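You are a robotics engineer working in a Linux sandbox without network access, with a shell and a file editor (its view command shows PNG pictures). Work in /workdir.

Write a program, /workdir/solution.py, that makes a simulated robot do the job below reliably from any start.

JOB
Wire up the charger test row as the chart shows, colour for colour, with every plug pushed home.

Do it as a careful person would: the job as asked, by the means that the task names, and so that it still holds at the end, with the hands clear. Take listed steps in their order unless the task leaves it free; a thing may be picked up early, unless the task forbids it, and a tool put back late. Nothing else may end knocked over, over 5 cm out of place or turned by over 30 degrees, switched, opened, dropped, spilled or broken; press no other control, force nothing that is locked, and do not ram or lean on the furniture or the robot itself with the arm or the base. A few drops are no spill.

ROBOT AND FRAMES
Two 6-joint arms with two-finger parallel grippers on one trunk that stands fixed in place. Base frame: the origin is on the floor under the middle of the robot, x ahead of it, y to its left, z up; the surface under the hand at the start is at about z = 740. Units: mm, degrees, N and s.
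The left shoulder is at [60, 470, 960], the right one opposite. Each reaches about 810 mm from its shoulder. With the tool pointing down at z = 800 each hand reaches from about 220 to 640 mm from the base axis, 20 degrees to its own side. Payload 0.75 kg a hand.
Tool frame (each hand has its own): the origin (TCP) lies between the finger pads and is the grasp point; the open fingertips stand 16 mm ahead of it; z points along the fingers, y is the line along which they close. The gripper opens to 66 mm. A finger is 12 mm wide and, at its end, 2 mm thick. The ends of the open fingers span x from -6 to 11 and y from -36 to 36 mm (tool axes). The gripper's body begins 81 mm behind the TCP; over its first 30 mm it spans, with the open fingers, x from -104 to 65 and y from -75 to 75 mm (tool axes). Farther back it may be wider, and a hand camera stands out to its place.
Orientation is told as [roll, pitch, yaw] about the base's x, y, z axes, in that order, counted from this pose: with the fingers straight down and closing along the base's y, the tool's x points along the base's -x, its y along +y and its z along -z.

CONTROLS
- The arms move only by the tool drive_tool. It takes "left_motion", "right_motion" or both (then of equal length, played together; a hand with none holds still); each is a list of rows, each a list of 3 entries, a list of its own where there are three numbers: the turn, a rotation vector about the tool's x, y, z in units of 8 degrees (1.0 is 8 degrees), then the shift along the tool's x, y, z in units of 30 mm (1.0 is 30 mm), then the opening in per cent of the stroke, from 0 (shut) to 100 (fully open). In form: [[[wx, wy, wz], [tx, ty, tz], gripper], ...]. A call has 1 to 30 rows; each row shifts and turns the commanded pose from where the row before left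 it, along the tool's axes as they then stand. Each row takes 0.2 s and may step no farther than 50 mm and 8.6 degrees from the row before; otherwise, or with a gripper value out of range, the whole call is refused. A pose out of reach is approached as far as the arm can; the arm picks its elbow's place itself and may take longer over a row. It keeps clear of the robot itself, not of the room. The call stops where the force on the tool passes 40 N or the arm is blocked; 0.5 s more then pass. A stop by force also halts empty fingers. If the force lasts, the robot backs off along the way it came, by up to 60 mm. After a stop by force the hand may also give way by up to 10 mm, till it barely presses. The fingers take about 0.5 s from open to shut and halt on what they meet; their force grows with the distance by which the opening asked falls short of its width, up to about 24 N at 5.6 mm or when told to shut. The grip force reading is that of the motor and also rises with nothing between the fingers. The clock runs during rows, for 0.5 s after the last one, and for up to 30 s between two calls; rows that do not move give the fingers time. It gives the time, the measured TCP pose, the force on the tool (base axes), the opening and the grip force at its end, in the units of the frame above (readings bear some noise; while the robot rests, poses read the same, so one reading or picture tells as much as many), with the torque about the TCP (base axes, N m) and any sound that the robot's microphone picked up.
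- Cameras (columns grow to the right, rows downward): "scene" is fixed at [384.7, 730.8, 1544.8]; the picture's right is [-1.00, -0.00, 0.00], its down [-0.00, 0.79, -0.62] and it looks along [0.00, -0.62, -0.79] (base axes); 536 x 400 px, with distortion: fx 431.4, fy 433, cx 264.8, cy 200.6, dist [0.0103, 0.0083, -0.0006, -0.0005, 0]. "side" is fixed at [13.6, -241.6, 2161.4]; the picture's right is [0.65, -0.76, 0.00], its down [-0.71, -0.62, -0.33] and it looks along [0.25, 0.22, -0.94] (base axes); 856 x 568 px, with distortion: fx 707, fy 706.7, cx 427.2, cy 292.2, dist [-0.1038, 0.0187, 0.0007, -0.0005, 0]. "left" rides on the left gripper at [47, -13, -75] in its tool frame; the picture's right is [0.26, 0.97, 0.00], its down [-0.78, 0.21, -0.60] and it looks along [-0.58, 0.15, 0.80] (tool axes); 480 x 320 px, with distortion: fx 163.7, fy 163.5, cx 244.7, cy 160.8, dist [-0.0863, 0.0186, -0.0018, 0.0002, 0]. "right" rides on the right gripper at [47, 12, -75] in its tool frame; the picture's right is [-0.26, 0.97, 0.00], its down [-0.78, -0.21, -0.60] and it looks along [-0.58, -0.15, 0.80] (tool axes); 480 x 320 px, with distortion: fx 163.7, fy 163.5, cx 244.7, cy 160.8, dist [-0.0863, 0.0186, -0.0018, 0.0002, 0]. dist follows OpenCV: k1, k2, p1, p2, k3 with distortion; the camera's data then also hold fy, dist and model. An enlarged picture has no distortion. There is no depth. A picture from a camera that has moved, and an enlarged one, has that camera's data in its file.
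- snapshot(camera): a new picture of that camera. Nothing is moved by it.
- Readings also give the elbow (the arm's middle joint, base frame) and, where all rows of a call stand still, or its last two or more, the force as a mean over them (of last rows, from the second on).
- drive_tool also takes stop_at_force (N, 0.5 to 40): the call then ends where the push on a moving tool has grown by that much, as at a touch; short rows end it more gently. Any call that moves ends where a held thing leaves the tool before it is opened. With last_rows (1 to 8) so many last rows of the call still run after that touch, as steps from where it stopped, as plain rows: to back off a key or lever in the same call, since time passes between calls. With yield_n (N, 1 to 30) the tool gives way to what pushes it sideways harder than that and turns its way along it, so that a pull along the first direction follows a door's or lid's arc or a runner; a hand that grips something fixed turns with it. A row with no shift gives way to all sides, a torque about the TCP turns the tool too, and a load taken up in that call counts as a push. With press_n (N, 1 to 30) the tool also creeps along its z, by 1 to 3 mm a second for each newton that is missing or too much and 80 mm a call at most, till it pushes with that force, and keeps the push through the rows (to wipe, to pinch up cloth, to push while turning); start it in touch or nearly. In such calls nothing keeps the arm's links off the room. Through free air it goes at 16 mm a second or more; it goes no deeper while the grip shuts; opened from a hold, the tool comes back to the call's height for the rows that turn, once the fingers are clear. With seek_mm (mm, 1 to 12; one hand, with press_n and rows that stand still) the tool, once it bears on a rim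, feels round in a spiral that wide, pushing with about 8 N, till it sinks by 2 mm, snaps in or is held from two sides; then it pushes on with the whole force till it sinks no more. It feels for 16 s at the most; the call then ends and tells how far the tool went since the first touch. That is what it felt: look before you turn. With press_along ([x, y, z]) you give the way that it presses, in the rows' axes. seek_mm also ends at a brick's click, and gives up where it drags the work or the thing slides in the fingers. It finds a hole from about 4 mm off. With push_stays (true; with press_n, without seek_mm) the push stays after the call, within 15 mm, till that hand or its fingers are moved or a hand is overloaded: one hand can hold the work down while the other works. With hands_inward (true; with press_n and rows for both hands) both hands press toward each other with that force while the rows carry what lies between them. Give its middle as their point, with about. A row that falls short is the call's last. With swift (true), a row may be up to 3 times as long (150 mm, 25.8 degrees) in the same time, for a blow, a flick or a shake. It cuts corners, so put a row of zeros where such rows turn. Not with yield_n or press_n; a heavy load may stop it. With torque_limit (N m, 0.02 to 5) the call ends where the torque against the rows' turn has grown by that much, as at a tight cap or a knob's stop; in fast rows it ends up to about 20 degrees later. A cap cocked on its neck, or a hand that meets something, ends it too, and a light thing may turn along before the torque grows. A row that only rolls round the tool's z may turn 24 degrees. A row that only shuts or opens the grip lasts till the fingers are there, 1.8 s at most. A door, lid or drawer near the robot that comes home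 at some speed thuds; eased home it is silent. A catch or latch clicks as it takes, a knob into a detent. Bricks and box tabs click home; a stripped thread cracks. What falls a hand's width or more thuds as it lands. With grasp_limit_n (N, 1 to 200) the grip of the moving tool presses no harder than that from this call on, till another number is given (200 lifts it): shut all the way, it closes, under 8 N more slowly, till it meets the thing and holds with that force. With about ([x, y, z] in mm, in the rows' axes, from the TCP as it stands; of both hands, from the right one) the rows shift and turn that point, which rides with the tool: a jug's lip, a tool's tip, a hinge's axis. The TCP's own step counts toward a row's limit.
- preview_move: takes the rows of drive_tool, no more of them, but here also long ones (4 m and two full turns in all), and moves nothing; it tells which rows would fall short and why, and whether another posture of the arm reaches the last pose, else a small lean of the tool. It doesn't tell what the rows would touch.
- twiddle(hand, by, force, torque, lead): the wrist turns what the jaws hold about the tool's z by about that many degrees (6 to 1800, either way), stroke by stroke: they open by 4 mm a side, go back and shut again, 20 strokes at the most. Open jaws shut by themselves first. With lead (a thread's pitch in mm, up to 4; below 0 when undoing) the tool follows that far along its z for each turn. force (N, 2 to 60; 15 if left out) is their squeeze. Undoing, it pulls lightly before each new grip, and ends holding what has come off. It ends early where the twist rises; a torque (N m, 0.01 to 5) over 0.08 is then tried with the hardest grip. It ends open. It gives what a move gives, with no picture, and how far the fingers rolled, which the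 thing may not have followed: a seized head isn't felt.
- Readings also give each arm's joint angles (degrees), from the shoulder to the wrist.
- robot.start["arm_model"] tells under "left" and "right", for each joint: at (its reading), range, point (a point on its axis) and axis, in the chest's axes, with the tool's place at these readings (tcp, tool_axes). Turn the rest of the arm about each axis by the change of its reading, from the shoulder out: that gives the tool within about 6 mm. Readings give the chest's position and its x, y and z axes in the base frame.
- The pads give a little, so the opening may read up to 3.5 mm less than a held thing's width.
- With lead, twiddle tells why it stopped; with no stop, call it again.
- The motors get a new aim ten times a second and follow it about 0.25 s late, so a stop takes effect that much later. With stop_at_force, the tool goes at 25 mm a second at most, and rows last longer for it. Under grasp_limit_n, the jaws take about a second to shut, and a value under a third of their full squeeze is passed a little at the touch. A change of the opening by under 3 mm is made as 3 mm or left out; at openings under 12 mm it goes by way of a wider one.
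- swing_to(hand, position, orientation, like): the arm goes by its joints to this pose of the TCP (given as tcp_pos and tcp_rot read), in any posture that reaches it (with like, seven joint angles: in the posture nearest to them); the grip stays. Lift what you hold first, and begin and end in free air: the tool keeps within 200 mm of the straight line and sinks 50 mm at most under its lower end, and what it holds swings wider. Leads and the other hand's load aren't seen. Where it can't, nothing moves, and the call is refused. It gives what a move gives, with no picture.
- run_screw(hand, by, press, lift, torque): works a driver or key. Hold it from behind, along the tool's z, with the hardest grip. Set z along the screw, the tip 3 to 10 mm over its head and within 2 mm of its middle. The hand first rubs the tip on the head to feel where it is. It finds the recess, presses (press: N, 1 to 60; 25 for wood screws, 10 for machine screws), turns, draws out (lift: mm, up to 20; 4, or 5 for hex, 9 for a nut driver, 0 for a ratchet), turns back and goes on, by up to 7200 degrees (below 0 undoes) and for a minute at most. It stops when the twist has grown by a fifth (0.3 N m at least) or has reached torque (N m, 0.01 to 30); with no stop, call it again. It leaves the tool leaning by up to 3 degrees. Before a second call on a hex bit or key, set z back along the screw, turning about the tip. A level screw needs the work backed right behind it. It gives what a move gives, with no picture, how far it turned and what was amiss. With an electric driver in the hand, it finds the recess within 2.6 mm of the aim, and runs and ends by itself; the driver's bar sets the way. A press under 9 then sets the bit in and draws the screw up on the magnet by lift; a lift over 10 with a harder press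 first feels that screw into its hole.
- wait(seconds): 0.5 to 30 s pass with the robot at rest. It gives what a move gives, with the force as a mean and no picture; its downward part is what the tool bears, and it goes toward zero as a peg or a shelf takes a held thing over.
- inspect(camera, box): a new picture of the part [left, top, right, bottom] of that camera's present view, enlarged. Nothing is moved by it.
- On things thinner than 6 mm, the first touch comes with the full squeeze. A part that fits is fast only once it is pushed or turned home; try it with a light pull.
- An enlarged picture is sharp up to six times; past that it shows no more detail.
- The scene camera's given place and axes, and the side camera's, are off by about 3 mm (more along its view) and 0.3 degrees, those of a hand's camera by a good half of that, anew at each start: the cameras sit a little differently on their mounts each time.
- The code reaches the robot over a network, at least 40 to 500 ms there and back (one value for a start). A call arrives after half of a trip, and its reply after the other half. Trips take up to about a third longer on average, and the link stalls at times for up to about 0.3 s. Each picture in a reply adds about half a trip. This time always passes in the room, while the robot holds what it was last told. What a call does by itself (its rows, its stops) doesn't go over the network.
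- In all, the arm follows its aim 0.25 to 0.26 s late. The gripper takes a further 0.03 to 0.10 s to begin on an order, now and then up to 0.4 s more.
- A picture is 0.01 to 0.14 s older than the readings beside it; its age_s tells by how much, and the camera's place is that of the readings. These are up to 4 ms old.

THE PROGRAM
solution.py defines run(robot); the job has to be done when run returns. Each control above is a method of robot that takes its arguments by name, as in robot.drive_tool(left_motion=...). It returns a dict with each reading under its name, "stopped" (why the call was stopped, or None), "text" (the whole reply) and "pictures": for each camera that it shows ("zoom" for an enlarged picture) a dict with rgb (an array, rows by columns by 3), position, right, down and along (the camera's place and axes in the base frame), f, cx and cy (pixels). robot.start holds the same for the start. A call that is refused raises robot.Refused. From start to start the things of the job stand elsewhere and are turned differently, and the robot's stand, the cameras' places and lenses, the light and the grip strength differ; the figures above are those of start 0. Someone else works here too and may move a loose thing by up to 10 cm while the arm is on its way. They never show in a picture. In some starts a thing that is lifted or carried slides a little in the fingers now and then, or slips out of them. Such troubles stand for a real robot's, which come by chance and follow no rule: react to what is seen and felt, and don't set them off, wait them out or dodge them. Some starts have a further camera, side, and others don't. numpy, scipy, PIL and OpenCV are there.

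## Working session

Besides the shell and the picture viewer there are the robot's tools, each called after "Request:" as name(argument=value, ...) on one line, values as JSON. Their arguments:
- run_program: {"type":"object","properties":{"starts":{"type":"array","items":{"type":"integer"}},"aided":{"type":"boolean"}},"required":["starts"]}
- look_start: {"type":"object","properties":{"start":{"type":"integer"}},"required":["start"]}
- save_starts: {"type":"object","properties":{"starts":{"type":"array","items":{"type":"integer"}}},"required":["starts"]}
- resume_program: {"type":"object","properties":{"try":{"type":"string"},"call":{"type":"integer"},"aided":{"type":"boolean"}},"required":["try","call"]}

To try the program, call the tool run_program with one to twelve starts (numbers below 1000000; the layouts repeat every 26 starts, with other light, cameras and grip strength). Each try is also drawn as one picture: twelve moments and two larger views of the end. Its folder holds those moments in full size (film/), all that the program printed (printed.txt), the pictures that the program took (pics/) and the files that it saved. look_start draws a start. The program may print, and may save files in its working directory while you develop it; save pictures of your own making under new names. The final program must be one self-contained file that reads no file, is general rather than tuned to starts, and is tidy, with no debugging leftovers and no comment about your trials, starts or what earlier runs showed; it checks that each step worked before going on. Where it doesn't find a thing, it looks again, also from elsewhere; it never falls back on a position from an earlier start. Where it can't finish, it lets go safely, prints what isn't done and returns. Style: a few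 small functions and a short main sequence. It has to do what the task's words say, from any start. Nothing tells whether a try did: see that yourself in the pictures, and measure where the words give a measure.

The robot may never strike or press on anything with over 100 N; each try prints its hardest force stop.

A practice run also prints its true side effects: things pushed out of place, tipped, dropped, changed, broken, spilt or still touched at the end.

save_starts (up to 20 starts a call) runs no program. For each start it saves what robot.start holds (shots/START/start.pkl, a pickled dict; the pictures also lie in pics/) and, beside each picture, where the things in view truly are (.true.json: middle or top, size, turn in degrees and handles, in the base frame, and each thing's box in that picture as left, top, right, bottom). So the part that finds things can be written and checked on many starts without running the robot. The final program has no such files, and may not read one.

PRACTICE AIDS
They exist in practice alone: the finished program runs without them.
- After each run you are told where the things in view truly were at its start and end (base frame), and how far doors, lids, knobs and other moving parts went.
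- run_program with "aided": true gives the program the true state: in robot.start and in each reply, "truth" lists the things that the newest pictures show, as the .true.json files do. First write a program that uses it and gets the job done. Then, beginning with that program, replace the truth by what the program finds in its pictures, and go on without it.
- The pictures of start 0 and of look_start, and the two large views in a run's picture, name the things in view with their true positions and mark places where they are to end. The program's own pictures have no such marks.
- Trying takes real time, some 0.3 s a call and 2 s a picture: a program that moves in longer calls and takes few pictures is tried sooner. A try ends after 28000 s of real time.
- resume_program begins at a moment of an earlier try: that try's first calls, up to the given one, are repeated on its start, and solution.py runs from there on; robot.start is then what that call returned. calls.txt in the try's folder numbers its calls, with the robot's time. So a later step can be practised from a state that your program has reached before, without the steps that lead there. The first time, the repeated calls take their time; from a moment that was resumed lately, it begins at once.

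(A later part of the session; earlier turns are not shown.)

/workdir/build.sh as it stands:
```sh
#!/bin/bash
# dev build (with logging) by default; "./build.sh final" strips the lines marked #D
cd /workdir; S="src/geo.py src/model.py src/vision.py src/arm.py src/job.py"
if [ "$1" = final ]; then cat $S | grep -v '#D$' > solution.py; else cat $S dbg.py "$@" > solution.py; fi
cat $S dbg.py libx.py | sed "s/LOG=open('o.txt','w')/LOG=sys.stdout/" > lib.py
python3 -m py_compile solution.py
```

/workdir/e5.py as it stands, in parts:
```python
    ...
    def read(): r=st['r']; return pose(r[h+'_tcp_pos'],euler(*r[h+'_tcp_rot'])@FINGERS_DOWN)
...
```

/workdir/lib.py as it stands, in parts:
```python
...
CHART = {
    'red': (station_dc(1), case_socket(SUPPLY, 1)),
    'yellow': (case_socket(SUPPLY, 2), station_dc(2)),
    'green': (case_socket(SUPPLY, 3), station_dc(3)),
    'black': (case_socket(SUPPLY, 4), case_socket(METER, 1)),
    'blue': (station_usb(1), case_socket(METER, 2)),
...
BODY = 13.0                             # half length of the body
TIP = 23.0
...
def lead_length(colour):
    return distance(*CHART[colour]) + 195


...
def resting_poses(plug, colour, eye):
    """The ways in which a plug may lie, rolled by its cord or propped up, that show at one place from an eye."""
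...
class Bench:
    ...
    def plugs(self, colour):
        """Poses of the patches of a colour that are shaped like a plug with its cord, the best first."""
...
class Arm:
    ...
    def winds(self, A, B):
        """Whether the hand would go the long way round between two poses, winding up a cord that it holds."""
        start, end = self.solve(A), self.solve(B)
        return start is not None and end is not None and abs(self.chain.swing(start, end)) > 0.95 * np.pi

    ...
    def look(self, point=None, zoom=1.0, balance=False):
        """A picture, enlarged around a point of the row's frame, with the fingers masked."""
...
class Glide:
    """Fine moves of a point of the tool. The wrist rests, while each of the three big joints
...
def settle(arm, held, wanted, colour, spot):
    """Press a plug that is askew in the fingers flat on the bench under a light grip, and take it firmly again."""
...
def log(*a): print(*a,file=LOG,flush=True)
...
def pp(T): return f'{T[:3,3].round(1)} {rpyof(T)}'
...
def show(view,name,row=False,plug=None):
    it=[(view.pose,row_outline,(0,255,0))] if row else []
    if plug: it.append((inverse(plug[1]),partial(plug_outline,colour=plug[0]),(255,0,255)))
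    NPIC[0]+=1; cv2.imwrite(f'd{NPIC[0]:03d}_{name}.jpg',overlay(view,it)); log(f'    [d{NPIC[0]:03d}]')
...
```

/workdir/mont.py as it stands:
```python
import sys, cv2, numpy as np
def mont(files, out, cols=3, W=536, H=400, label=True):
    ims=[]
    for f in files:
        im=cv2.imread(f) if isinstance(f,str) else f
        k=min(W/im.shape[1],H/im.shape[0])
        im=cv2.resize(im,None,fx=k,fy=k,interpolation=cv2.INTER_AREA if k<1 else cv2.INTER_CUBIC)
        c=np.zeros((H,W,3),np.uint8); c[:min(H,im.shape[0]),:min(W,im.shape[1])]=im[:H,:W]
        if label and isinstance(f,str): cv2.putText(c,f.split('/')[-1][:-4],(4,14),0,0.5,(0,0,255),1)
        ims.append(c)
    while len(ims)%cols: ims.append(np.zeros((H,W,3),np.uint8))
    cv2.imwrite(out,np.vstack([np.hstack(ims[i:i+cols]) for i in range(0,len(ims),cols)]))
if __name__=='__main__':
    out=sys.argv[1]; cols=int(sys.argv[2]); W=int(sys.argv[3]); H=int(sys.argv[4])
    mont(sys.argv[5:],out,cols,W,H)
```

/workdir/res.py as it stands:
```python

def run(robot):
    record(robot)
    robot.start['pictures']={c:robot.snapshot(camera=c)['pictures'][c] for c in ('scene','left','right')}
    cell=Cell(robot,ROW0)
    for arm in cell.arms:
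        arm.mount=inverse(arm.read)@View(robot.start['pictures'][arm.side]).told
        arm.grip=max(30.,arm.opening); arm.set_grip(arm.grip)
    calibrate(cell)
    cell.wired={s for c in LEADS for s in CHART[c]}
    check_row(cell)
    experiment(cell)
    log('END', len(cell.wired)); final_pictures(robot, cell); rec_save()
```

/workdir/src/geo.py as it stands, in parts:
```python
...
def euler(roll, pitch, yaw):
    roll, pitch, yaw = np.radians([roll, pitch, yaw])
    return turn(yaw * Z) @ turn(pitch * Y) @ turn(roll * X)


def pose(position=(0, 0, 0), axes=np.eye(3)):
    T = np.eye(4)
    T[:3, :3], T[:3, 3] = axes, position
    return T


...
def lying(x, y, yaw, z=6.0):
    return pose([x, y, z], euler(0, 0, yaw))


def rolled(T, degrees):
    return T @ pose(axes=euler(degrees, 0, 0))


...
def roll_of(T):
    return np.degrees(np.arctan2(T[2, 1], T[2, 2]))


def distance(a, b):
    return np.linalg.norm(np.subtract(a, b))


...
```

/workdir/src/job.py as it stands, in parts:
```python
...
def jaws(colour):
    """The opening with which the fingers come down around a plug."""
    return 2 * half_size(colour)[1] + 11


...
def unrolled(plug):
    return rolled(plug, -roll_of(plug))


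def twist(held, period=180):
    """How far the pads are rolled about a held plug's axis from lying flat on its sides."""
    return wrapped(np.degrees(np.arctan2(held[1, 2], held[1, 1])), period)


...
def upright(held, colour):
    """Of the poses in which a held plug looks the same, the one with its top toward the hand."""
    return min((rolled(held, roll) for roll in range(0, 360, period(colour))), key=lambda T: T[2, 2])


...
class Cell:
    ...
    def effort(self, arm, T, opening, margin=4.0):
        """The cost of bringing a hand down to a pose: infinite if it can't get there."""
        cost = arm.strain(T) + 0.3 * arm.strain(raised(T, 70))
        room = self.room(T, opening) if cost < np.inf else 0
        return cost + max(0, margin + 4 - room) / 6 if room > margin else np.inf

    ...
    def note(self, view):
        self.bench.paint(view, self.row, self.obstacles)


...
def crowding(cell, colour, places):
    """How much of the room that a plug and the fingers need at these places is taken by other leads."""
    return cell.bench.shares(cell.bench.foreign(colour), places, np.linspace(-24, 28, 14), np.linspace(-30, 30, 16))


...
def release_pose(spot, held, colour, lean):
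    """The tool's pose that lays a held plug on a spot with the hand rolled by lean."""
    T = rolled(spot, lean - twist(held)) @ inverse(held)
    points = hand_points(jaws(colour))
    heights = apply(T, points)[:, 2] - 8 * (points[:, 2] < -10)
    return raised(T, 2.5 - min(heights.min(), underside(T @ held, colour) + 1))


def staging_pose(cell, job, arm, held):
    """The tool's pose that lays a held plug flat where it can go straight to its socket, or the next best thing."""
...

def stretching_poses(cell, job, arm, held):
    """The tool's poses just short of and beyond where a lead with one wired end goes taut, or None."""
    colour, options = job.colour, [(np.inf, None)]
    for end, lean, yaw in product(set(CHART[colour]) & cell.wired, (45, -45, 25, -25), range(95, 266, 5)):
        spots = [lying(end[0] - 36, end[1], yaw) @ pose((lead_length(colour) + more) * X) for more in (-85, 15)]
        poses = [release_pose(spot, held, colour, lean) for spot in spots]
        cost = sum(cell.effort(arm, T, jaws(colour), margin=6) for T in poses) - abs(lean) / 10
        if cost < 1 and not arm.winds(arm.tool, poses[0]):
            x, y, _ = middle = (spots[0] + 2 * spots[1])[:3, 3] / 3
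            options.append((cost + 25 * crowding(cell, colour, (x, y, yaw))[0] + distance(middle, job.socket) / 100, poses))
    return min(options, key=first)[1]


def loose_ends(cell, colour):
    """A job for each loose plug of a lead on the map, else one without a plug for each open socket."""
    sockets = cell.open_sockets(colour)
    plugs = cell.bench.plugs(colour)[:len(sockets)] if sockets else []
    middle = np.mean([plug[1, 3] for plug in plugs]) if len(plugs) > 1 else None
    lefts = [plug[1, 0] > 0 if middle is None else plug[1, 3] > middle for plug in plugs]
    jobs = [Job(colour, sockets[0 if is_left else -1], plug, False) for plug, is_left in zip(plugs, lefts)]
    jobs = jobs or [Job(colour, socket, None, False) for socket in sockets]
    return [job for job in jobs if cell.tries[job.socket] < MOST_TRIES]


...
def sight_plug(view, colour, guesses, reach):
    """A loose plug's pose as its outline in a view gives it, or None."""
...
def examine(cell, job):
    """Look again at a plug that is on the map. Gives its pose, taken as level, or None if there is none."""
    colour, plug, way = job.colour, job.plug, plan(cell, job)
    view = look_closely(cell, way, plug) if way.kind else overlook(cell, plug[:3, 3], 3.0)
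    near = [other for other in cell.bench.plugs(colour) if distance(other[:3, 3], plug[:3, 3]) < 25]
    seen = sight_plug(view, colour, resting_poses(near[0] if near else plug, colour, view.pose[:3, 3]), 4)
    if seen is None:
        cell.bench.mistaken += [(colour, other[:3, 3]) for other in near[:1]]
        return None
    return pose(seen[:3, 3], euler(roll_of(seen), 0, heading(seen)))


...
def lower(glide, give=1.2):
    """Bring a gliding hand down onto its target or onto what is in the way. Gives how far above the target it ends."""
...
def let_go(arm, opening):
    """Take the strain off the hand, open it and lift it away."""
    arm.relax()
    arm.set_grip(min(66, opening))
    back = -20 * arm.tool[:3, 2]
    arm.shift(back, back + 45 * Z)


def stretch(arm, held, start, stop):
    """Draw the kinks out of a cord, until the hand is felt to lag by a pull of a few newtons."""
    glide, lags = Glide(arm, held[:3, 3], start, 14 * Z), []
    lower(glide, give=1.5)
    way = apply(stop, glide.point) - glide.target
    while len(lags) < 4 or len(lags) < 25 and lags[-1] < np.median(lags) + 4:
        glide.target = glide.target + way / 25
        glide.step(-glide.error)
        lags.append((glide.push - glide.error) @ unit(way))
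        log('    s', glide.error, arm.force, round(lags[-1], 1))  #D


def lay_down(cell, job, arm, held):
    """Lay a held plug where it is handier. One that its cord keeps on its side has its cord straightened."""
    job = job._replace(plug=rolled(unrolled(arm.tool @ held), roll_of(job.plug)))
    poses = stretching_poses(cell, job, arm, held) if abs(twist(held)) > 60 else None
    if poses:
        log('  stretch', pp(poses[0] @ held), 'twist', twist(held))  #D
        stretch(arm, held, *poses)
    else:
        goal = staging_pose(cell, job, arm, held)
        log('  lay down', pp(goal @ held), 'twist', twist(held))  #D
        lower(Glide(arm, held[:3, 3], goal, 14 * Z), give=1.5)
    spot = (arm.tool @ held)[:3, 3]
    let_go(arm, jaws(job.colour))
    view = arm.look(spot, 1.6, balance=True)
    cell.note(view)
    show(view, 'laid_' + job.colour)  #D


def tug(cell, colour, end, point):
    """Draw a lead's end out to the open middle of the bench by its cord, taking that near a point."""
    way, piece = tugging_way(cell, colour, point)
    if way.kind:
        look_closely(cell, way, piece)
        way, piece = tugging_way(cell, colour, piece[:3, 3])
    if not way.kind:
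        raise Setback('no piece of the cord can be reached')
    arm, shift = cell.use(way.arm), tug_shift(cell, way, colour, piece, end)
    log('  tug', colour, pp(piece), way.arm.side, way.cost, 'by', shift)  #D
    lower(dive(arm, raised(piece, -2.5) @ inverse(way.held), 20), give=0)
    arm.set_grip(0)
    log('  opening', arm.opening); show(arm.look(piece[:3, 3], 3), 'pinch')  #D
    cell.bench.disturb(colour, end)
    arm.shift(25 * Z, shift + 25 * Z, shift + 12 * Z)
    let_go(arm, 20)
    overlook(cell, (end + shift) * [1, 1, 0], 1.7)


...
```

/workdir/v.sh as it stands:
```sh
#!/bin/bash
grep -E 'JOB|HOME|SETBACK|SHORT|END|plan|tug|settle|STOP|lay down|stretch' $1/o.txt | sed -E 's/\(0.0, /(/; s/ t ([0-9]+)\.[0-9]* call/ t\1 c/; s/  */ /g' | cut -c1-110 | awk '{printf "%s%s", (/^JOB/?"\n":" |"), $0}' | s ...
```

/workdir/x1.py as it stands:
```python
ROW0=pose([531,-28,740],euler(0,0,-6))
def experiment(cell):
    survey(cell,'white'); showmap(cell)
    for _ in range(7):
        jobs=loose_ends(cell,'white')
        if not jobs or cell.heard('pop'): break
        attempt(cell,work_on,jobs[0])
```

```bash
cd /workdir && ./v.sh runs/023_start0 400; grep -E 'HEARD|    s ' runs/023_start0/o.txt | head -50 | awk '{printf "%s ", $NF}'; python3 mont.py m.png 4 400 267 $(ls runs/023_start0/d0*white* | sort | head -15) runs/023_start0/end_scene.jpg
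```

```text
JOB white (-27, 68) [-192 -15 6] [0 0 180] try 0 t1543 c 48 | plan stage right 0 (5, 0) lies -89 clutter 0 | lay down [-175 -24 162] [89 -0 -178] twist -89 | SETBACK outer out of reach
JOB white (-27, 68) False try 1 t1567 c 63
JOB white (-27, 68) [-183 -20 6] [0 0 0] try 1 t1576 c 67 | plan stage left 0 (20, 0) lies -88 clutter 1 | lay down [-140 -120 28] [-44 -0 -90] twist 89
JOB white (-27, 68) [-156 -98 6] [0 0 -70] try 2 t1624 c 93 | plan stage right 0 (20, 0) lies 83 clutter 10 | stretch [-207 -383 24] [44 0 -130] twist -89 |END 10

-2.0 -0.1 -0.1 -0.5 -0.2 -0.4 0.1 0.2 1.3 0.9 1.1 0.9 1.1 0.9 1.3 1679.2 -2.1 -1.4 -1.1 -0.8 -0.1 0.6 0.6 0.0 -0.2 2.0 
```

View /workdir/m.png

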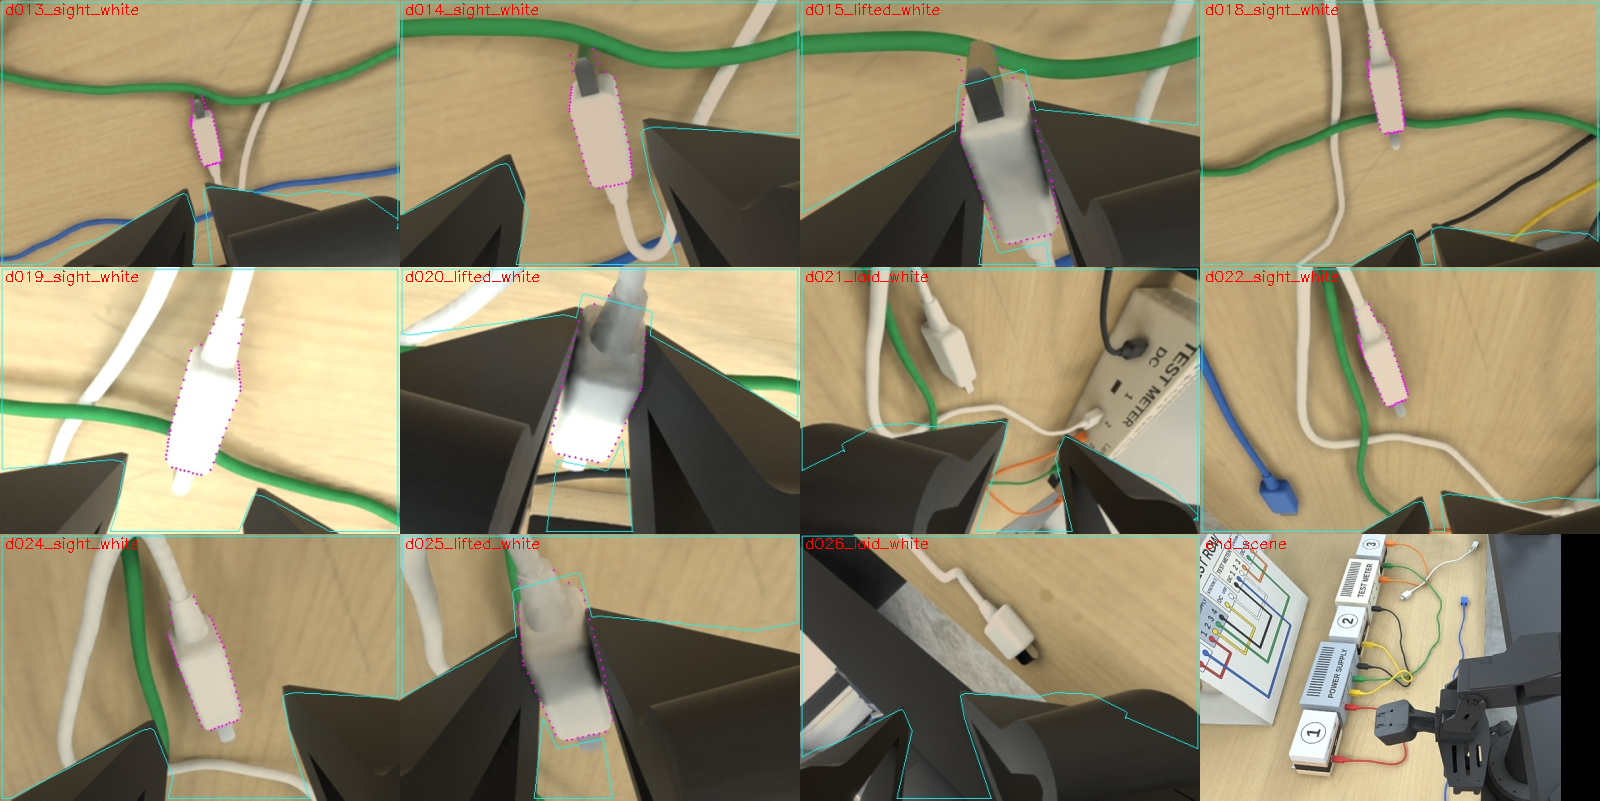

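```bash
cd /workdir && python3 - <<'E'
s=open('src/job.py').read()
s=s.replace("key=lambda T: T[2, 2])","key=lambda T: T[0, 0] * T[1, 1])")
a=s.index('def stretching_poses'); b=s.index('def loose_ends')
s=s[:a]+'''def stretching_pose(cell, job, arm, held):
    """The tool's pose that draws a lead nearly taut from its wired end and tips the held plug over, or None."""
    colour, options = job.colour, [(np.inf, None)]
    for end, lean, yaw in product(set(CHART[colour]) & cell.wired, (45, -45, 25, -25), range(95, 266, 5)):
        spot = lying(end[0] - BODY - TIP, end[1], yaw) @ pose((lead_length(colour) - 38) * X)
        T = release_pose(spot, held, colour, lean)
        cost = cell.effort(arm, T, jaws(colour), margin=6) - abs(lean) / 10
        if cost < 0 and not arm.winds(arm.tool, T):
            cost += 25 * crowding(cell, colour, (*spot[:2, 3], yaw))[0] + distance(spot[:3, 3], job.socket) / 100
            options.append((cost, T))
    return min(options, key=first)[1]


'''+s[b:]
a=s.index('def stretch('); b=s.index('def tug(')
s=s[:a]+'''def lay_down(cell, job, arm, held):
    """Lay a held plug where it is handier. If a kink keeps it on its side, its cord is drawn straight on the way."""
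    job = job._replace(plug=rolled(unrolled(arm.tool @ held), roll_of(job.plug)))
    goal = stretching_pose(cell, job, arm, held) if abs(twist(held)) > 60 else None
    run_up = 0 if goal is None else 30
    goal = staging_pose(cell, job, arm, held) if goal is None else goal
    log('  stretch' if run_up else '  lay down', pp(goal @ held), 'twist', twist(held))  #D
    lower(Glide(arm, held[:3, 3], goal, 14 * Z - run_up * (goal @ held)[:3, 0]), give=1.5)
    let_go(arm, jaws(job.colour))
    view = arm.look((goal @ held)[:3, 3], 1.6, balance=True)
    cell.note(view)
    show(view, 'laid_' + job.colour)  #D


'''+s[b:]
s=s.replace("""    seen = sight_plug(view, colour, resting_poses(near[0] if near else plug, colour, view.pose[:3, 3]), 4)
""","""    plug = near[0] if near else plug
    reverse = [(T @ pose(axes=euler(0, 0, 180)), handicap + 1) for T, handicap in resting_poses(plug, colour, eye)]
    seen = sight_plug(view, colour, [*resting_poses(plug, colour, eye), *reverse[::5]], 4)
""").replace("""    near = [other for other in cell.bench.plugs(colour) if distance""","""    eye = view.pose[:3, 3]
    near = [other for other in cell.bench.plugs(colour) if distance""")
open('src/job.py','w').write(s)
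E
./build.sh res.py x1.py
```

```text
(no output)
```

Request:
resume_program(try="017_start0", call=1070)

```text
start 0: the program ran to its end; ended at 1851 s after 224 calls; force stops 0; side effects: none; picture: runs/024_start0/film.png
truly, at the start (base frame, mm): red lead middle [474.0, 213.0, 743.0]; red plug middle [488.0, 375.0, 746.0], turned -5.0 degrees; red plug middle [459.0, 50.0, 746.0], turned 175.0 degrees; yellow lead middle [306.0, -99.0, 743.0]; yellow plug middle [274.0, 66.0, 746.0], turned 13.0 degrees; yellow plug middle [325.0, -266.0, 746.0], turned -176.0 degrees; green lead middle [345.0, -122.0, 742.0]; green plug middle [332.0, 194.0, 746.0], turned 2.0 degrees; green plug middle [358.0, -437.0, 746.0], turned -178.0 degrees; black lead middle [440.0, -62.0, 743.0]; black plug middle [418.0, 134.0, 746.0], turned 5.0 degrees; black plug middle [493.0, -252.0, 746.0], turned -157.0 degrees; blue lead middle [303.0, 128.0, 742.0]; blue plug middle [340.0, 442.0, 746.0], turned -7.0 degrees; blue plug middle [267.0, -185.0, 746.0], turned 173.0 degrees; white lead middle [355.0, 158.0, 744.0]
truly, at the end (base frame, mm): red lead middle [462.0, 268.0, 760.0]; red plug middle [552.0, 319.0, 770.0], turned -96.0 degrees; red plug middle [539.0, 194.0, 775.0], turned -95.0 degrees; yellow lead middle [454.0, 90.0, 767.0]; yellow plug middle [535.0, 155.0, 774.0], turned 85.0 degrees; yellow plug middle [518.0, 3.0, 770.0], turned 84.0 degrees; green lead middle [399.0, -72.0, 752.0]; green plug middle [531.0, 115.0, 774.0], turned -95.0 degrees; green plug middle [486.0, -313.0, 770.0], turned -97.0 degrees; black lead middle [443.0, 17.0, 758.0]; black plug middle [523.0, 76.0, 774.0], turned -97.0 degrees; black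 plug middle [505.0, -123.0, 774.0], turned -97.0 degrees; blue lead middle [303.0, 128.0, 742.0]; blue plug middle [340.0, 442.0, 746.0], turned -7.0 degrees; blue plug middle [267.0, -185.0, 746.0], turned 173.0 degrees; white lead middle [401.0, -84.0, 753.0]
```

```bash
cd /workdir && ./v.sh runs/024_start0 400; grep -E 'HEARD' runs/024_start0/o.txt; python3 mont.py m.png 4 400 267 $(ls runs/024_start0/d0*laid* | sort | head -15) runs/024_start0/end_scene.jpg
```

```text
JOB white (-27, 68) [-190 -17 6] [0 0 0] try 0 t1543 c 48 | plan stage left 0 (20, 0) lies 85 clutter 0 | stretch [-276 21 27] [-44 -0 140] twist 89
JOB white (-27, 68) [-281 -5 6] [0 0 110] try 1 t1581 c 69 | plan stage right 0 (20, 0) lies -89 clutter 4 | stretch [-168 104 11] [-113 0 115] twist 88
JOB white (-27, 68) [-154 85 6] [0 0 70] try 2 t1623 c 93 | plan stage right 0 (20, 12) lies -57 clutter 0 | stretch [-192 91 12] [64 0 120] twist -89
JOB white (-27, 68) [-188 78 6] [0 0 90] try 3 t1664 c 119 | plan stage left 0 (20, 0) lies -86 clutter 0 | stretch [-292 0 26] [133 0 145] twist -88
JOB white (-27, 68) [-296 -24 6] [0 0 120] try 4 t1713 c 146 | plan stage right 0 (20, 0) lies -89 clutter 0 | stretch [-192 91 12] [64 0 120] twist -89
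JOB white (-27, 68) [-188 81 6] [0 0 80] try 5 t1760 c 172 | plan stage left 0 (20, 0) lies -89 clutter 6 | stretch [-292 0 22] [-44 0 145] twist 89
JOB white (-27, 68) [-296 -13 6] [0 0 120] try 6 t1805 c 198 | plan stage right 0 (20, 0) lies -89 clutter 0 | stretch [-192 91 12] [-114 0 120] twist 89 |END 10
```

View /workdir/m.png

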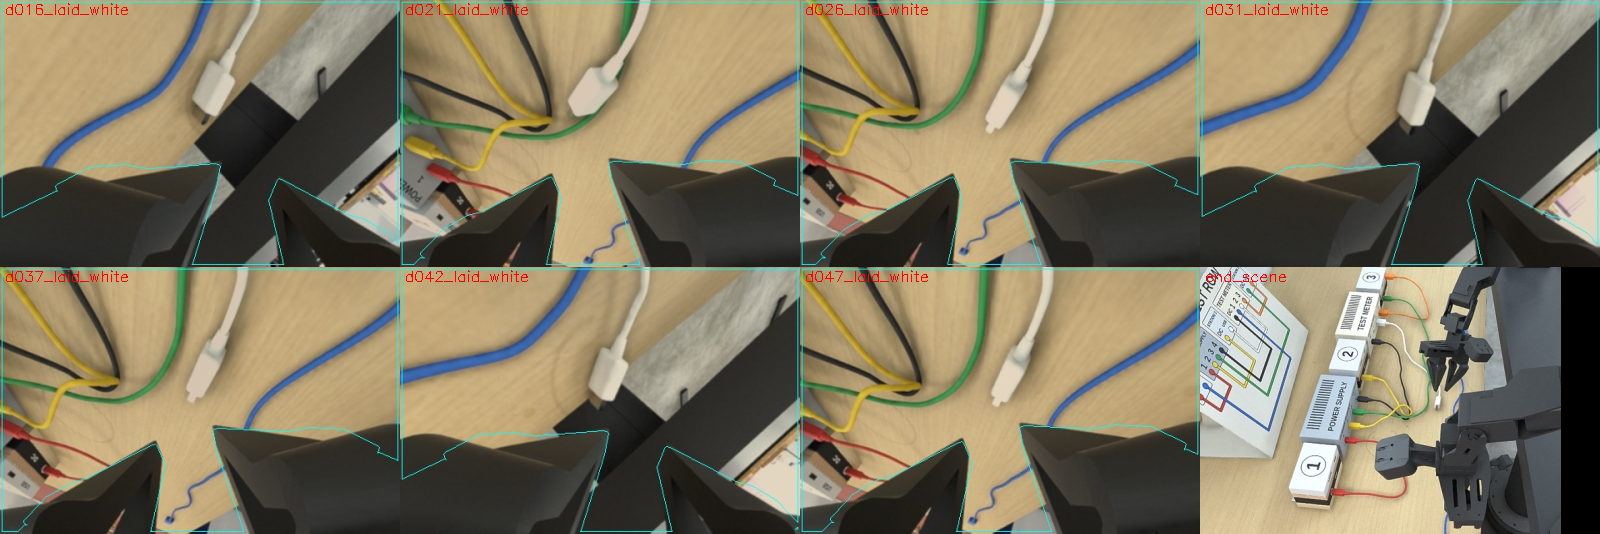

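```bash
cd /workdir && cp -r src old/src6 && python3 - <<'E'
s=open('src/job.py').read()
a=s.index('def stretching_pose'); b=s.index('def loose_ends')
s=s[:a]+s[b:]
a=s.index('def lay_down'); b=s.index('    let_go(arm, jaws(job.colour))\n    view')
s=s[:a]+'''def lay_down(cell, job, arm, held):
    goal = staging_pose(cell, job._replace(plug=rolled(unrolled(arm.tool @ held), roll_of(job.plug))), arm, held)
    log('  lay down', pp(goal @ held), 'twist', twist(held))  #D
    lower(Glide(arm, held[:3, 3], goal, 14 * Z), give=1.5)
'''+s[b:]
open('src/job.py','w').write(s)
E
./build.sh
```

```text
(no output)
```

Request:
run_program(starts=[0,1,2,3,4,5])

```text
start 0: the program ran to its end; ended at 1149 s after 862 calls; force stops 0; side effects: none; picture: runs/025_start0/film.png
truly, at the start (base frame, mm): red lead middle [474.0, 213.0, 743.0]; red plug middle [488.0, 375.0, 746.0], turned -5.0 degrees; red plug middle [459.0, 50.0, 746.0], turned 175.0 degrees; yellow lead middle [306.0, -99.0, 743.0]; yellow plug middle [274.0, 66.0, 746.0], turned 13.0 degrees; yellow plug middle [325.0, -266.0, 746.0], turned -176.0 degrees; green lead middle [345.0, -122.0, 742.0]; green plug middle [332.0, 194.0, 746.0], turned 2.0 degrees; green plug middle [358.0, -437.0, 746.0], turned -178.0 degrees; black lead middle [440.0, -62.0, 743.0]; black plug middle [418.0, 134.0, 746.0], turned 5.0 degrees; black plug middle [493.0, -252.0, 746.0], turned -157.0 degrees; blue lead middle [303.0, 128.0, 742.0]; blue plug middle [340.0, 442.0, 746.0], turned -7.0 degrees; blue plug middle [267.0, -185.0, 746.0], turned 173.0 degrees; white lead middle [355.0, 158.0, 744.0]
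truly, at the end (base frame, mm): red lead middle [462.0, 269.0, 762.0]; red plug middle [552.0, 319.0, 771.0], turned -96.0 degrees; red plug middle [539.0, 195.0, 774.0], turned -96.0 degrees; yellow lead middle [444.0, 89.0, 756.0]; yellow plug middle [535.0, 155.0, 774.0], turned -96.0 degrees; yellow plug middle [518.0, 3.0, 770.0], turned -98.0 degrees; green lead middle [401.0, -72.0, 754.0]; green plug middle [530.0, 114.0, 774.0], turned -93.0 degrees; green plug middle [486.0, -313.0, 770.0], turned -97.0 degrees; black lead middle [422.0, -15.0, 757.0]; black plug middle [526.0, 75.0, 774.0], turned -95.0 degrees; black plug middle [506.0, -124.0, 774.0], turned -95.0 degrees; blue lead middle [404.0, 64.0, 762.0]; blue plug middle [546.0, 265.0, 808.0], turned -95.0 degrees; blue plug middle [501.0, -164.0, 775.0], turned -96.0 degrees; white lead middle [425.0, -117.0, 768.0]

start 1: the program ran to its end; ended at 4317 s after 3010 calls; force stops 4, the hardest at 40 N; side effects: none; picture: runs/025_start1/film.png
truly, at the start (base frame, mm): red lead middle [395.0, 172.0, 743.0]; red plug middle [397.0, 336.0, 746.0], turned 3.0 degrees; red plug middle [384.0, 9.0, 746.0], turned 176.0 degrees; yellow lead middle [303.0, -255.0, 743.0]; yellow plug middle [324.0, -88.0, 746.0], turned -13.0 degrees; yellow plug middle [288.0, -423.0, 746.0], turned 174.0 degrees; green lead middle [268.0, -107.0, 742.0]; green plug middle [281.0, 208.0, 746.0], turned -2.0 degrees; green plug middle [256.0, -423.0, 746.0], turned 178.0 degrees; black lead middle [355.0, 34.0, 743.0]; black plug middle [361.0, 231.0, 747.0], turned 6.0 degrees; black plug middle [344.0, -164.0, 746.0], turned 179.0 degrees; blue lead middle [320.0, 33.0, 742.0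]; blue plug middle [318.0, 348.0, 746.0], turned 0.0 degrees; blue plug middle [323.0, -282.0, 746.0], turned -180.0 degrees; white lead middle [387.0, 244.0, 743.0]
truly, at the end (base frame, mm): red lead middle [412.0, 261.0, 761.0]; red plug middle [502.0, 319.0, 770.0], turned 89.0 degrees; red plug middle [489.0, 194.0, 774.0], turned 160.0 degrees; yellow lead middle [394.0, 88.0, 756.0]; yellow plug middle [485.0, 155.0, 774.0], turned -96.0 degrees; yellow plug middle [469.0, 3.0, 770.0], turned -97.0 degrees; green lead middle [331.0, -90.0, 751.0]; green plug middle [480.0, 114.0, 774.0], turned -94.0 degrees; green plug middle [435.0, -312.0, 770.0], turned -100.0 degrees; black lead middle [384.0, -38.0, 771.0]; black plug middle [476.0, 74.0, 774.0], turned 150.0 degrees; black plug middle [456.0, -123.0, 774.0], turned -97.0 degrees; blue lead middle [379.0, 27.0, 768.0]; blue plug middle [494.0, 262.0, 807.0], turned -85.0 degrees; blue plug middle [450.0, -164.0, 774.0], turned -95.0 degrees; white lead middle [379.0, -99.0, 792.0]

start 2: the program ran to its end; ended at 2711 s after 1553 calls; force stops 12, the hardest at 40 N; side effects: none; picture: runs/025_start2/film.png
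truly, at the start (base frame, mm): red lead middle [425.0, 189.0, 743.0]; red plug middle [472.0, 345.0, 746.0], turned -16.0 degrees; red plug middle [386.0, 31.0, 746.0], turned 169.0 degrees; yellow lead middle [260.0, -217.0, 743.0]; yellow plug middle [330.0, -64.0, 746.0], turned -25.0 degrees; yellow plug middle [190.0, -369.0, 746.0], turned 155.0 degrees; green lead middle [371.0, -4.0, 742.0]; green plug middle [419.0, 308.0, 746.0], turned -8.0 degrees; green plug middle [334.0, -318.0, 746.0], turned 172.0 degrees; black lead middle [347.0, -25.0, 743.0]; black plug middle [360.0, 173.0, 746.0], turned -4.0 degrees; black plug middle [334.0, -224.0, 746.0], turned 176.0 degrees; blue lead middle [247.0, 103.0, 742.0]; blue plug middle [282.0, 417.0, 746.0], turned -7.0 degrees; blue plug middle [212.0, -210.0, 746.0], turned 174.0 degrees; white lead middle [314.0, 165.0, 743.0]
truly, at the end (base frame, mm): red lead middle [412.0, 268.0, 758.0]; red plug middle [502.0, 319.0, 770.0], turned -95.0 degrees; red plug middle [489.0, 195.0, 773.0], turned -95.0 degrees; yellow lead middle [393.0, 72.0, 766.0]; yellow plug middle [485.0, 155.0, 774.0], turned -95.0 degrees; yellow plug middle [469.0, 3.0, 770.0], turned -96.0 degrees; green lead middle [335.0, -87.0, 751.0]; green plug middle [481.0, 115.0, 774.0], turned -95.0 degrees; green plug middle [436.0, -313.0, 770.0], turned -97.0 degrees; black lead middle [372.0, -26.0, 756.0]; black plug middle [476.0, 75.0, 774.0], turned -95.0 degrees; black plug middle [456.0, -123.0, 774.0], turned -96.0 degrees; blue lead middle [355.0, 62.0, 761.0]; blue plug middle [496.0, 266.0, 808.0], turned -96.0 degrees; blue plug middle [451.0, -163.0, 774.0], turned -97.0 degrees; white lead middle [377.0, -115.0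, 766.0]

start 3: the program ran to its end; ended at 1415 s after 998 calls; force stops 1, the hardest at 40 N; side effects: none; picture: runs/025_start3/film.png
truly, at the start (base frame, mm): red lead middle [480.0, 178.0, 743.0]; red plug middle [458.0, 340.0, 746.0], turned 8.0 degrees; red plug middle [501.0, 17.0, 746.0], turned -172.0 degrees; yellow lead middle [353.0, -262.0, 743.0]; yellow plug middle [364.0, -94.0, 746.0], turned -4.0 degrees; yellow plug middle [343.0, -430.0, 746.0], turned 176.0 degrees; green lead middle [336.0, -100.0, 743.0]; green plug middle [367.0, 212.0, 746.0], turned -5.0 degrees; green plug middle [303.0, -412.0, 746.0], turned 175.0 degrees; black lead middle [432.0, -47.0, 743.0]; black plug middle [415.0, 151.0, 746.0], turned 6.0 degrees; black plug middle [452.0, -244.0, 746.0], turned -172.0 degrees; blue lead middle [340.0, 11.0, 745.0]; blue plug middle [354.0, 324.0, 746.0], turned -3.0 degrees; blue plug middle [319.0, -302.0, 750.0], turned 174.0 degrees; white lead middle [391.0, 166.0, 743.0]
truly, at the end (base frame, mm): red lead middle [462.0, 218.0, 760.0]; red plug middle [552.0, 269.0, 770.0], turned -96.0 degrees; red plug middle [539.0, 144.0, 774.0], turned -95.0 degrees; yellow lead middle [444.0, 38.0, 755.0]; yellow plug middle [535.0, 105.0, 774.0], turned -95.0 degrees; yellow plug middle [519.0, -47.0, 769.0], turned -96.0 degrees; green lead middle [420.0, -144.0, 767.0]; green plug middle [531.0, 65.0, 774.0], turned -96.0 degrees; green plug middle [486.0, -363.0, 770.0], turned -96.0 degrees; black lead middle [449.0, -70.0, 777.0]; black plug middle [526.0, 25.0, 774.0], turned -94.0 degrees; black plug middle [506.0, -174.0, 774.0], turned -136.0 degrees; blue lead middle [440.0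, -6.0, 780.0]; blue plug middle [546.0, 214.0, 808.0], turned -92.0 degrees; blue plug middle [501.0, -214.0, 774.0], turned -95.0 degrees; white lead middle [436.0, -158.0, 773.0]

start 4: the program ran to its end; ended at 2665 s after 1587 calls; force stops 13, the hardest at 40 N; side effects: none; picture: runs/025_start4/film.png
truly, at the start (base frame, mm): red lead middle [484.0, 133.0, 743.0]; red plug middle [499.0, 295.0, 746.0], turned -7.0 degrees; red plug middle [483.0, -30.0, 746.0], turned -176.0 degrees; yellow lead middle [336.0, -267.0, 744.0]; yellow plug middle [319.0, -100.0, 746.0], turned 6.0 degrees; yellow plug middle [344.0, -435.0, 746.0], turned 179.0 degrees; green lead middle [387.0, 6.0, 742.0]; green plug middle [463.0, 312.0, 746.0], turned -13.0 degrees; green plug middle [312.0, -298.0, 746.0], turned 178.0 degrees; black lead middle [405.0, -23.0, 744.0]; black plug middle [284.0, 129.0, 746.0], turned 48.0 degrees; black plug middle [470.0, -207.0, 746.0], turned -174.0 degrees; blue lead middle [292.0, -54.0, 742.0]; blue plug middle [354.0, 255.0, 746.0], turned -11.0 degrees; blue plug middle [230.0, -363.0, 746.0], turned 169.0 degrees; white lead middle [473.0, 262.0, 744.0]
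truly, at the end (base frame, mm): red lead middle [470.0, 225.0, 761.0]; red plug middle [539.0, 144.0, 774.0], turned -75.0 degrees; red plug middle [552.0, 269.0, 770.0], turned 17.0 degrees; yellow lead middle [447.0, 30.0, 760.0]; yellow plug middle [535.0, 105.0, 774.0], turned -95.0 degrees; yellow plug middle [519.0, -48.0, 770.0], turned -94.0 degrees; green lead middle [389.0, -144.0, 751.0]; green plug middle [529.0, 65.0, 774.0], turned -94.0 degrees; green plug middle [486.0, -364.0, 769.0], turned -97.0 degrees; black lead middle [463.0, -39.0, 757.0]; black plug middle [526.0, 26.0, 774.0], turned -97.0 degrees; black plug middle [506.0, -173.0, 774.0], turned -97.0 degrees; blue lead middle [442.0, -36.0, 780.0]; blue plug middle [546.0, 215.0, 808.0], turned -95.0 degrees; blue plug middle [501.0, -213.0, 774.0], turned -97.0 degrees; white lead middle [437.0, -150.0, 785.0]

start 5: the program ran to its end; ended at 2975 s after 1942 calls; force stops 6, the hardest at 40 N; side effects: test green lead b on the floor; test green lead a is still touched; picture: runs/025_start5/film.png
truly, at the start (base frame, mm): red lead middle [517.0, 317.0, 743.0]; red plug middle [527.0, 479.0, 746.0], turned -4.0 degrees; red plug middle [507.0, 154.0, 746.0], turned 176.0 degrees; yellow lead middle [388.0, -183.0, 743.0]; yellow plug middle [375.0, -15.0, 746.0], turned 4.0 degrees; yellow plug middle [401.0, -350.0, 746.0], turned -176.0 degrees; green lead middle [345.0, 39.0, 742.0]; green plug middle [435.0, 342.0, 746.0], turned -19.0 degrees; green plug middle [268.0, -267.0, 746.0], turned 166.0 degrees; black lead middle [402.0, 35.0, 743.0]; black plug middle [409.0, 234.0, 746.0], turned -4.0 degrees; black plug middle [398.0, -163.0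, 746.0], turned 179.0 degrees; blue lead middle [267.0, 99.0, 742.0]; blue plug middle [310.0, 411.0, 746.0], turned -8.0 degrees; blue plug middle [224.0, -214.0, 746.0], turned 172.0 degrees; white lead middle [405.0, 328.0, 743.0]
truly, at the end (base frame, mm): red lead middle [490.0, 319.0, 759.0]; red plug middle [551.0, 418.0, 770.0], turned -92.0 degrees; red plug middle [539.0, 294.0, 775.0], turned -96.0 degrees; yellow lead middle [474.0, 210.0, 766.0]; yellow plug middle [535.0, 255.0, 774.0], turned 84.0 degrees; yellow plug middle [519.0, 104.0, 770.0], turned -99.0 degrees; green lead middle [264.0, 60.0, 31.0]; green plug middle [104.0, -91.0, 151.0], turned 107.0 degrees; black lead middle [421.0, 85.0, 764.0]; black plug middle [527.0, 175.0, 774.0], turned -95.0 degrees; black plug middle [506.0, -23.0, 774.0], turned -99.0 degrees; blue lead middle [423.0, 146.0, 757.0]; blue plug middle [546.0, 365.0, 808.0], turned -96.0 degrees; blue plug middle [501.0, -64.0, 774.0], turned -96.0 degrees; white lead middle [423.0, -25.0, 770.0]; white plug middle [513.0, 49.0, 807.0], turned -95.0 degrees
Not done: 2 plug(s) of the green lead are not home.
```

```bash
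cd /workdir; for s in 0 1 2 3 4 5; do echo "== $s $(grep -c JOB runs/025_start$s/o.txt) jobs; pops $(grep -c 'HEARD.*pop' runs/025_start$s/o.txt); $(grep END runs/025_start$s/o.txt)"; done; cat > v.sh <<'E'
#!/bin/bash
grep -E 'JOB|HOME|SETBACK|SHORT|END|plan|tug|settle|STOP|lay down|HEARD.*(pop|thud)|LOST|FAILED|hand over' $1/o.txt | sed -E 's/\(0.0, (-?[0-9]+)[^)]*\)/\1/; s/ t ([0-9]+)\.[0-9]* call [0-9]*/ t\1/; s/  */ /g; s/settle.*twist ([-0-9]*).*/settle \1/; s/STOP (left|right) .*(force|leav|left the|block).*/STOP \2/; s/SETBACK (outer )?stopped.*//; s/ 6\. *\] \[ *0\. 0\. / /; s/HEARD //; s/plan //; s/clutter/cl/; s/ lies/ r/; s/(pop|thud) (left|right).*/\U\1/' | cut -c1-110 | awk '{printf "%s%s", (/^(JOB|LOST|END)/?"\n":" |"), $0}' | sed -E 's/\[ /[/g; s/ \]/]/g; s/([0-9])\.[0-9]*/\1/g; s/HOME [a-z]* -?[0-9]*/HOME/; s/^JOB //; s/ try /#/; s/\| /|/g; s/ \|/|/g; s/ [0-9]+\] \[-?[0-9]+ -?[0-9]+ / /g; s/left/L/g; s/right/R/g; s/ twist/ tw/' | cut -c1-${2:-260}; echo
E
./v.sh runs/025_start0; ./v.sh runs/025_start3
```

```text
== 0 29 jobs; pops 0; END 14 {} real 758.7570106983185
== 1 102 jobs; pops 11; END 14 {} real 2794.8223898410797
== 2 64 jobs; pops 2; END 14 {} real 1610.1797108650208
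== 3 32 jobs; pops 0; END 14 {} real 1001.4061496257782
== 4 55 jobs; pops 2; END 14 {} real 1635.2453000545502
== 5 89 jobs; pops 6; END 12 {'green': [(0.0, 139.5, 33.9), (0.0, -292.0, 29.9)]} real 2563.183251619339

red 219 [-77 68 -90]#0 t86|insert L 0 (30, 0) r 0 cl 0|HOME
red 346 [-83 397 90]#0 t134
red 346 [-85 427 50]#0 t138|insert L 0 (20, 0) r 3 cl 0|HOME
yellow 179 [-263 63 110]#0 t184|insert L 0 (25, 0) r 1 cl 0|HOME
yellow 27 [-177 -255 -80]#0 t234
yellow 27 False#0 t241
yellow 27 [-191 -65 -100]#0 t246|stage L 0 (20, 0) r 0 cl 6|lay down [-140 -40 -60] tw 2
yellow 27 [-141 -41 -60]#1 t283|insert L 0 (30, 0) r -0 cl 0|HOME
black -99 [-12 -228 -60] ASIDE#0 t329|None None inf None r 1 cl 0|tug black [-54 -156 -72] R 0 by [-122 44 0]
orange -346 [-105 -319 -60]#0 t362|insert R 0 (20, 0) r 1 cl 0|HOME
orange -219 [-159 -19 60]#0 t412
orange -219 False#0 t416
orange -219 [-162 -104 90]#0 t419|stage R 0 (20, 0) r 0 cl 19|lay down [-120 -240 0] tw 0
orange -219 [-126 -225 40]#1 t453|insert R 1 (20, 0) r -5 cl 0|HOME
black -99 [-125 -180 -50]#1 t496|insert R 0 (30, 0) r -1 cl 0|HOME
black 99 [-128 147 100]#0 t553
black 99 [-115 185 60]#0 t560|insert L 0 (30, 0) r 2 cl 0|HOME
green -292 [-128 -427 -80]#0 t607|insert R 0 (30, 0) r -0 cl 0|HOME
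green 139 [-221 202 100]#0 t665|insert L 0 (30, 0) r 2 cl 0|HOME
white -179 [-204 0 -90]#0 t724
white -179 [-178 12 -130]#0 t728|stage L 0 (20, 0) r 11 cl 0|lay down [-220 -120 -60] tw 1
white -27 [-191 340 90]#0 t783
white -179 [-232 -142 -90]#1 t788|stage R 0 (20, 0) r 0 cl 19|lay down [-120 -120 -30] tw 0
white -179 [-123 -141 -40]#2 t828|insert R 0 (30, 0) r -0 cl 0|HOME
white -27 False#0 t873
white -27 [-150 93 90]#0 t882|stage L 0 (5, 0) r -1 cl 20|lay down [-120 20 30] tw 0
white -27 [-128 32 50]#1 t913|insert R 0 (30, 0) r -0 cl 0|HOME
blue 292 [-237 446 90]#0 t974|insert L 0 (25, 0) r -0 cl 0|HOME
blue -139 [-245 -186 -90]#0 t1036|insert R 0 (30, 0) r 0 cl 0|HOME
END 14 {} real 758


black 99 [-138 212 100] ASIDE#0 t87|stage L 0 (20, 0) r 0 cl 0|lay down [-100 80 0] tw -1
white -179 [-157 57 -90] ASIDE#0 t118|stage L 0 (20, 0) r -1 cl 2|lay down [-120 -0 -30] tw 0
white -179 [-116 -6 -30] ASIDE#1 t163|stage R 0 (20, 0) r 1 cl 0|lay down [-120 -120 -30] tw -1
white -27 [-164 398 90] ASIDE#0 t210
red 219 [-35 89 -70]#0 t217|stage L 1 (20, 22) r 0 cl 0|lay down [-100 200 -90] tw 5
red 219 [-99 197 -90]#1 t256|insert L 0 (30, 0) r 3 cl 0|HOME
red 346 [-116 407 100]#0 t311
red 346 [-150 440 90]#0 t315|insert L 0 (20, 0) r 2 cl 0|HOME
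yellow 179 [-161 -37 90]#0 t369|stage R 0 (20, 0) r 1 cl 2|lay down [-120 120 30] tw 0
yellow 179 [-119 125 40]#1 t416|insert L 0 (30, 0) r 0 cl 0|HOME
yellow 27 [-149 -374 -90]#0 t473
yellow 27 False#0 t481
yellow 27 [-168 -67 -90]#0 t489|stage R 0 (20, 0) r -0 cl 20|lay down [-100 20 0] tw 2
yellow 27 [-97 4 -30]#1 t530|insert R 0 (30, 0) r -1 cl 0|HOME
orange -346 [-57 -415 -90]#0 t586|stage R 0 (5, 0) r 0 cl 0|lay down [-100 -400 -90] tw -1
orange -219 [-39 -90 90]#0 t623|stage R 1 (5, -22) r -2 cl 0|lay down [-100 -160 90] tw -17
orange -219 [-99 -155 90]#1 t671|insert R 0 (20, 0) r 0 cl 0|HOME
orange -346 [-99 -403 -90]#1 t727
orange -346 [-123 -442 -70]#1 t731|insert R 0 (20, 0) r 0 cl 0|HOME
black -99 [-83 -198 -30]#0 t787|insert R 0 (30, 0) r -0 cl 0|HOME
black 99 [-168 136 60]#1 t842|insert L 0 (30, 0) r 2 cl 2|settle 0|HOME
blue -139 [-186 -253 -90]#0 t920|insert R 0 (30, 0) r 0 cl 0|HOME
blue 292 [-219 381 100]#0 t978|insert L 0 (30, 0) r 0 cl 0|HOME
green 139 [-192 271 90]#0 t1037|insert L 0 (30, 0) r 1 cl 0|STOP force|HOME
green -292 [-192 -359 -90]#0 t1108|insert R 0 (30, 0) r -0 cl 0|HOME
white -179 [-170 -163 -80]#2 t1172|stage R 0 (20, 0) r -1 cl 16|lay down [-100 -180 -30] tw 2
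white -179 [-95 -203 -60]#3 t1202|stage R 0 (20, 0) r 1 cl 0|lay down [-100 -180 -30] tw 0
white -179 [-96 -209 -60]#4 t1231|insert R 0 (30, 0) r 0 cl 0|HOME
white -27 [-180 176 90]#0 t1289
white -27 False#0 t1296
white -27 [-166 80 110]#0 t1311|stage R 0 (20, 0) r 0 cl 14|lay down [-100 -40 0] tw 1
white -27 [-92 -41 -20]#1 t1343|insert R 0 (30, 10) r 21 cl 0|HOME
END 14 {} real 1001
```

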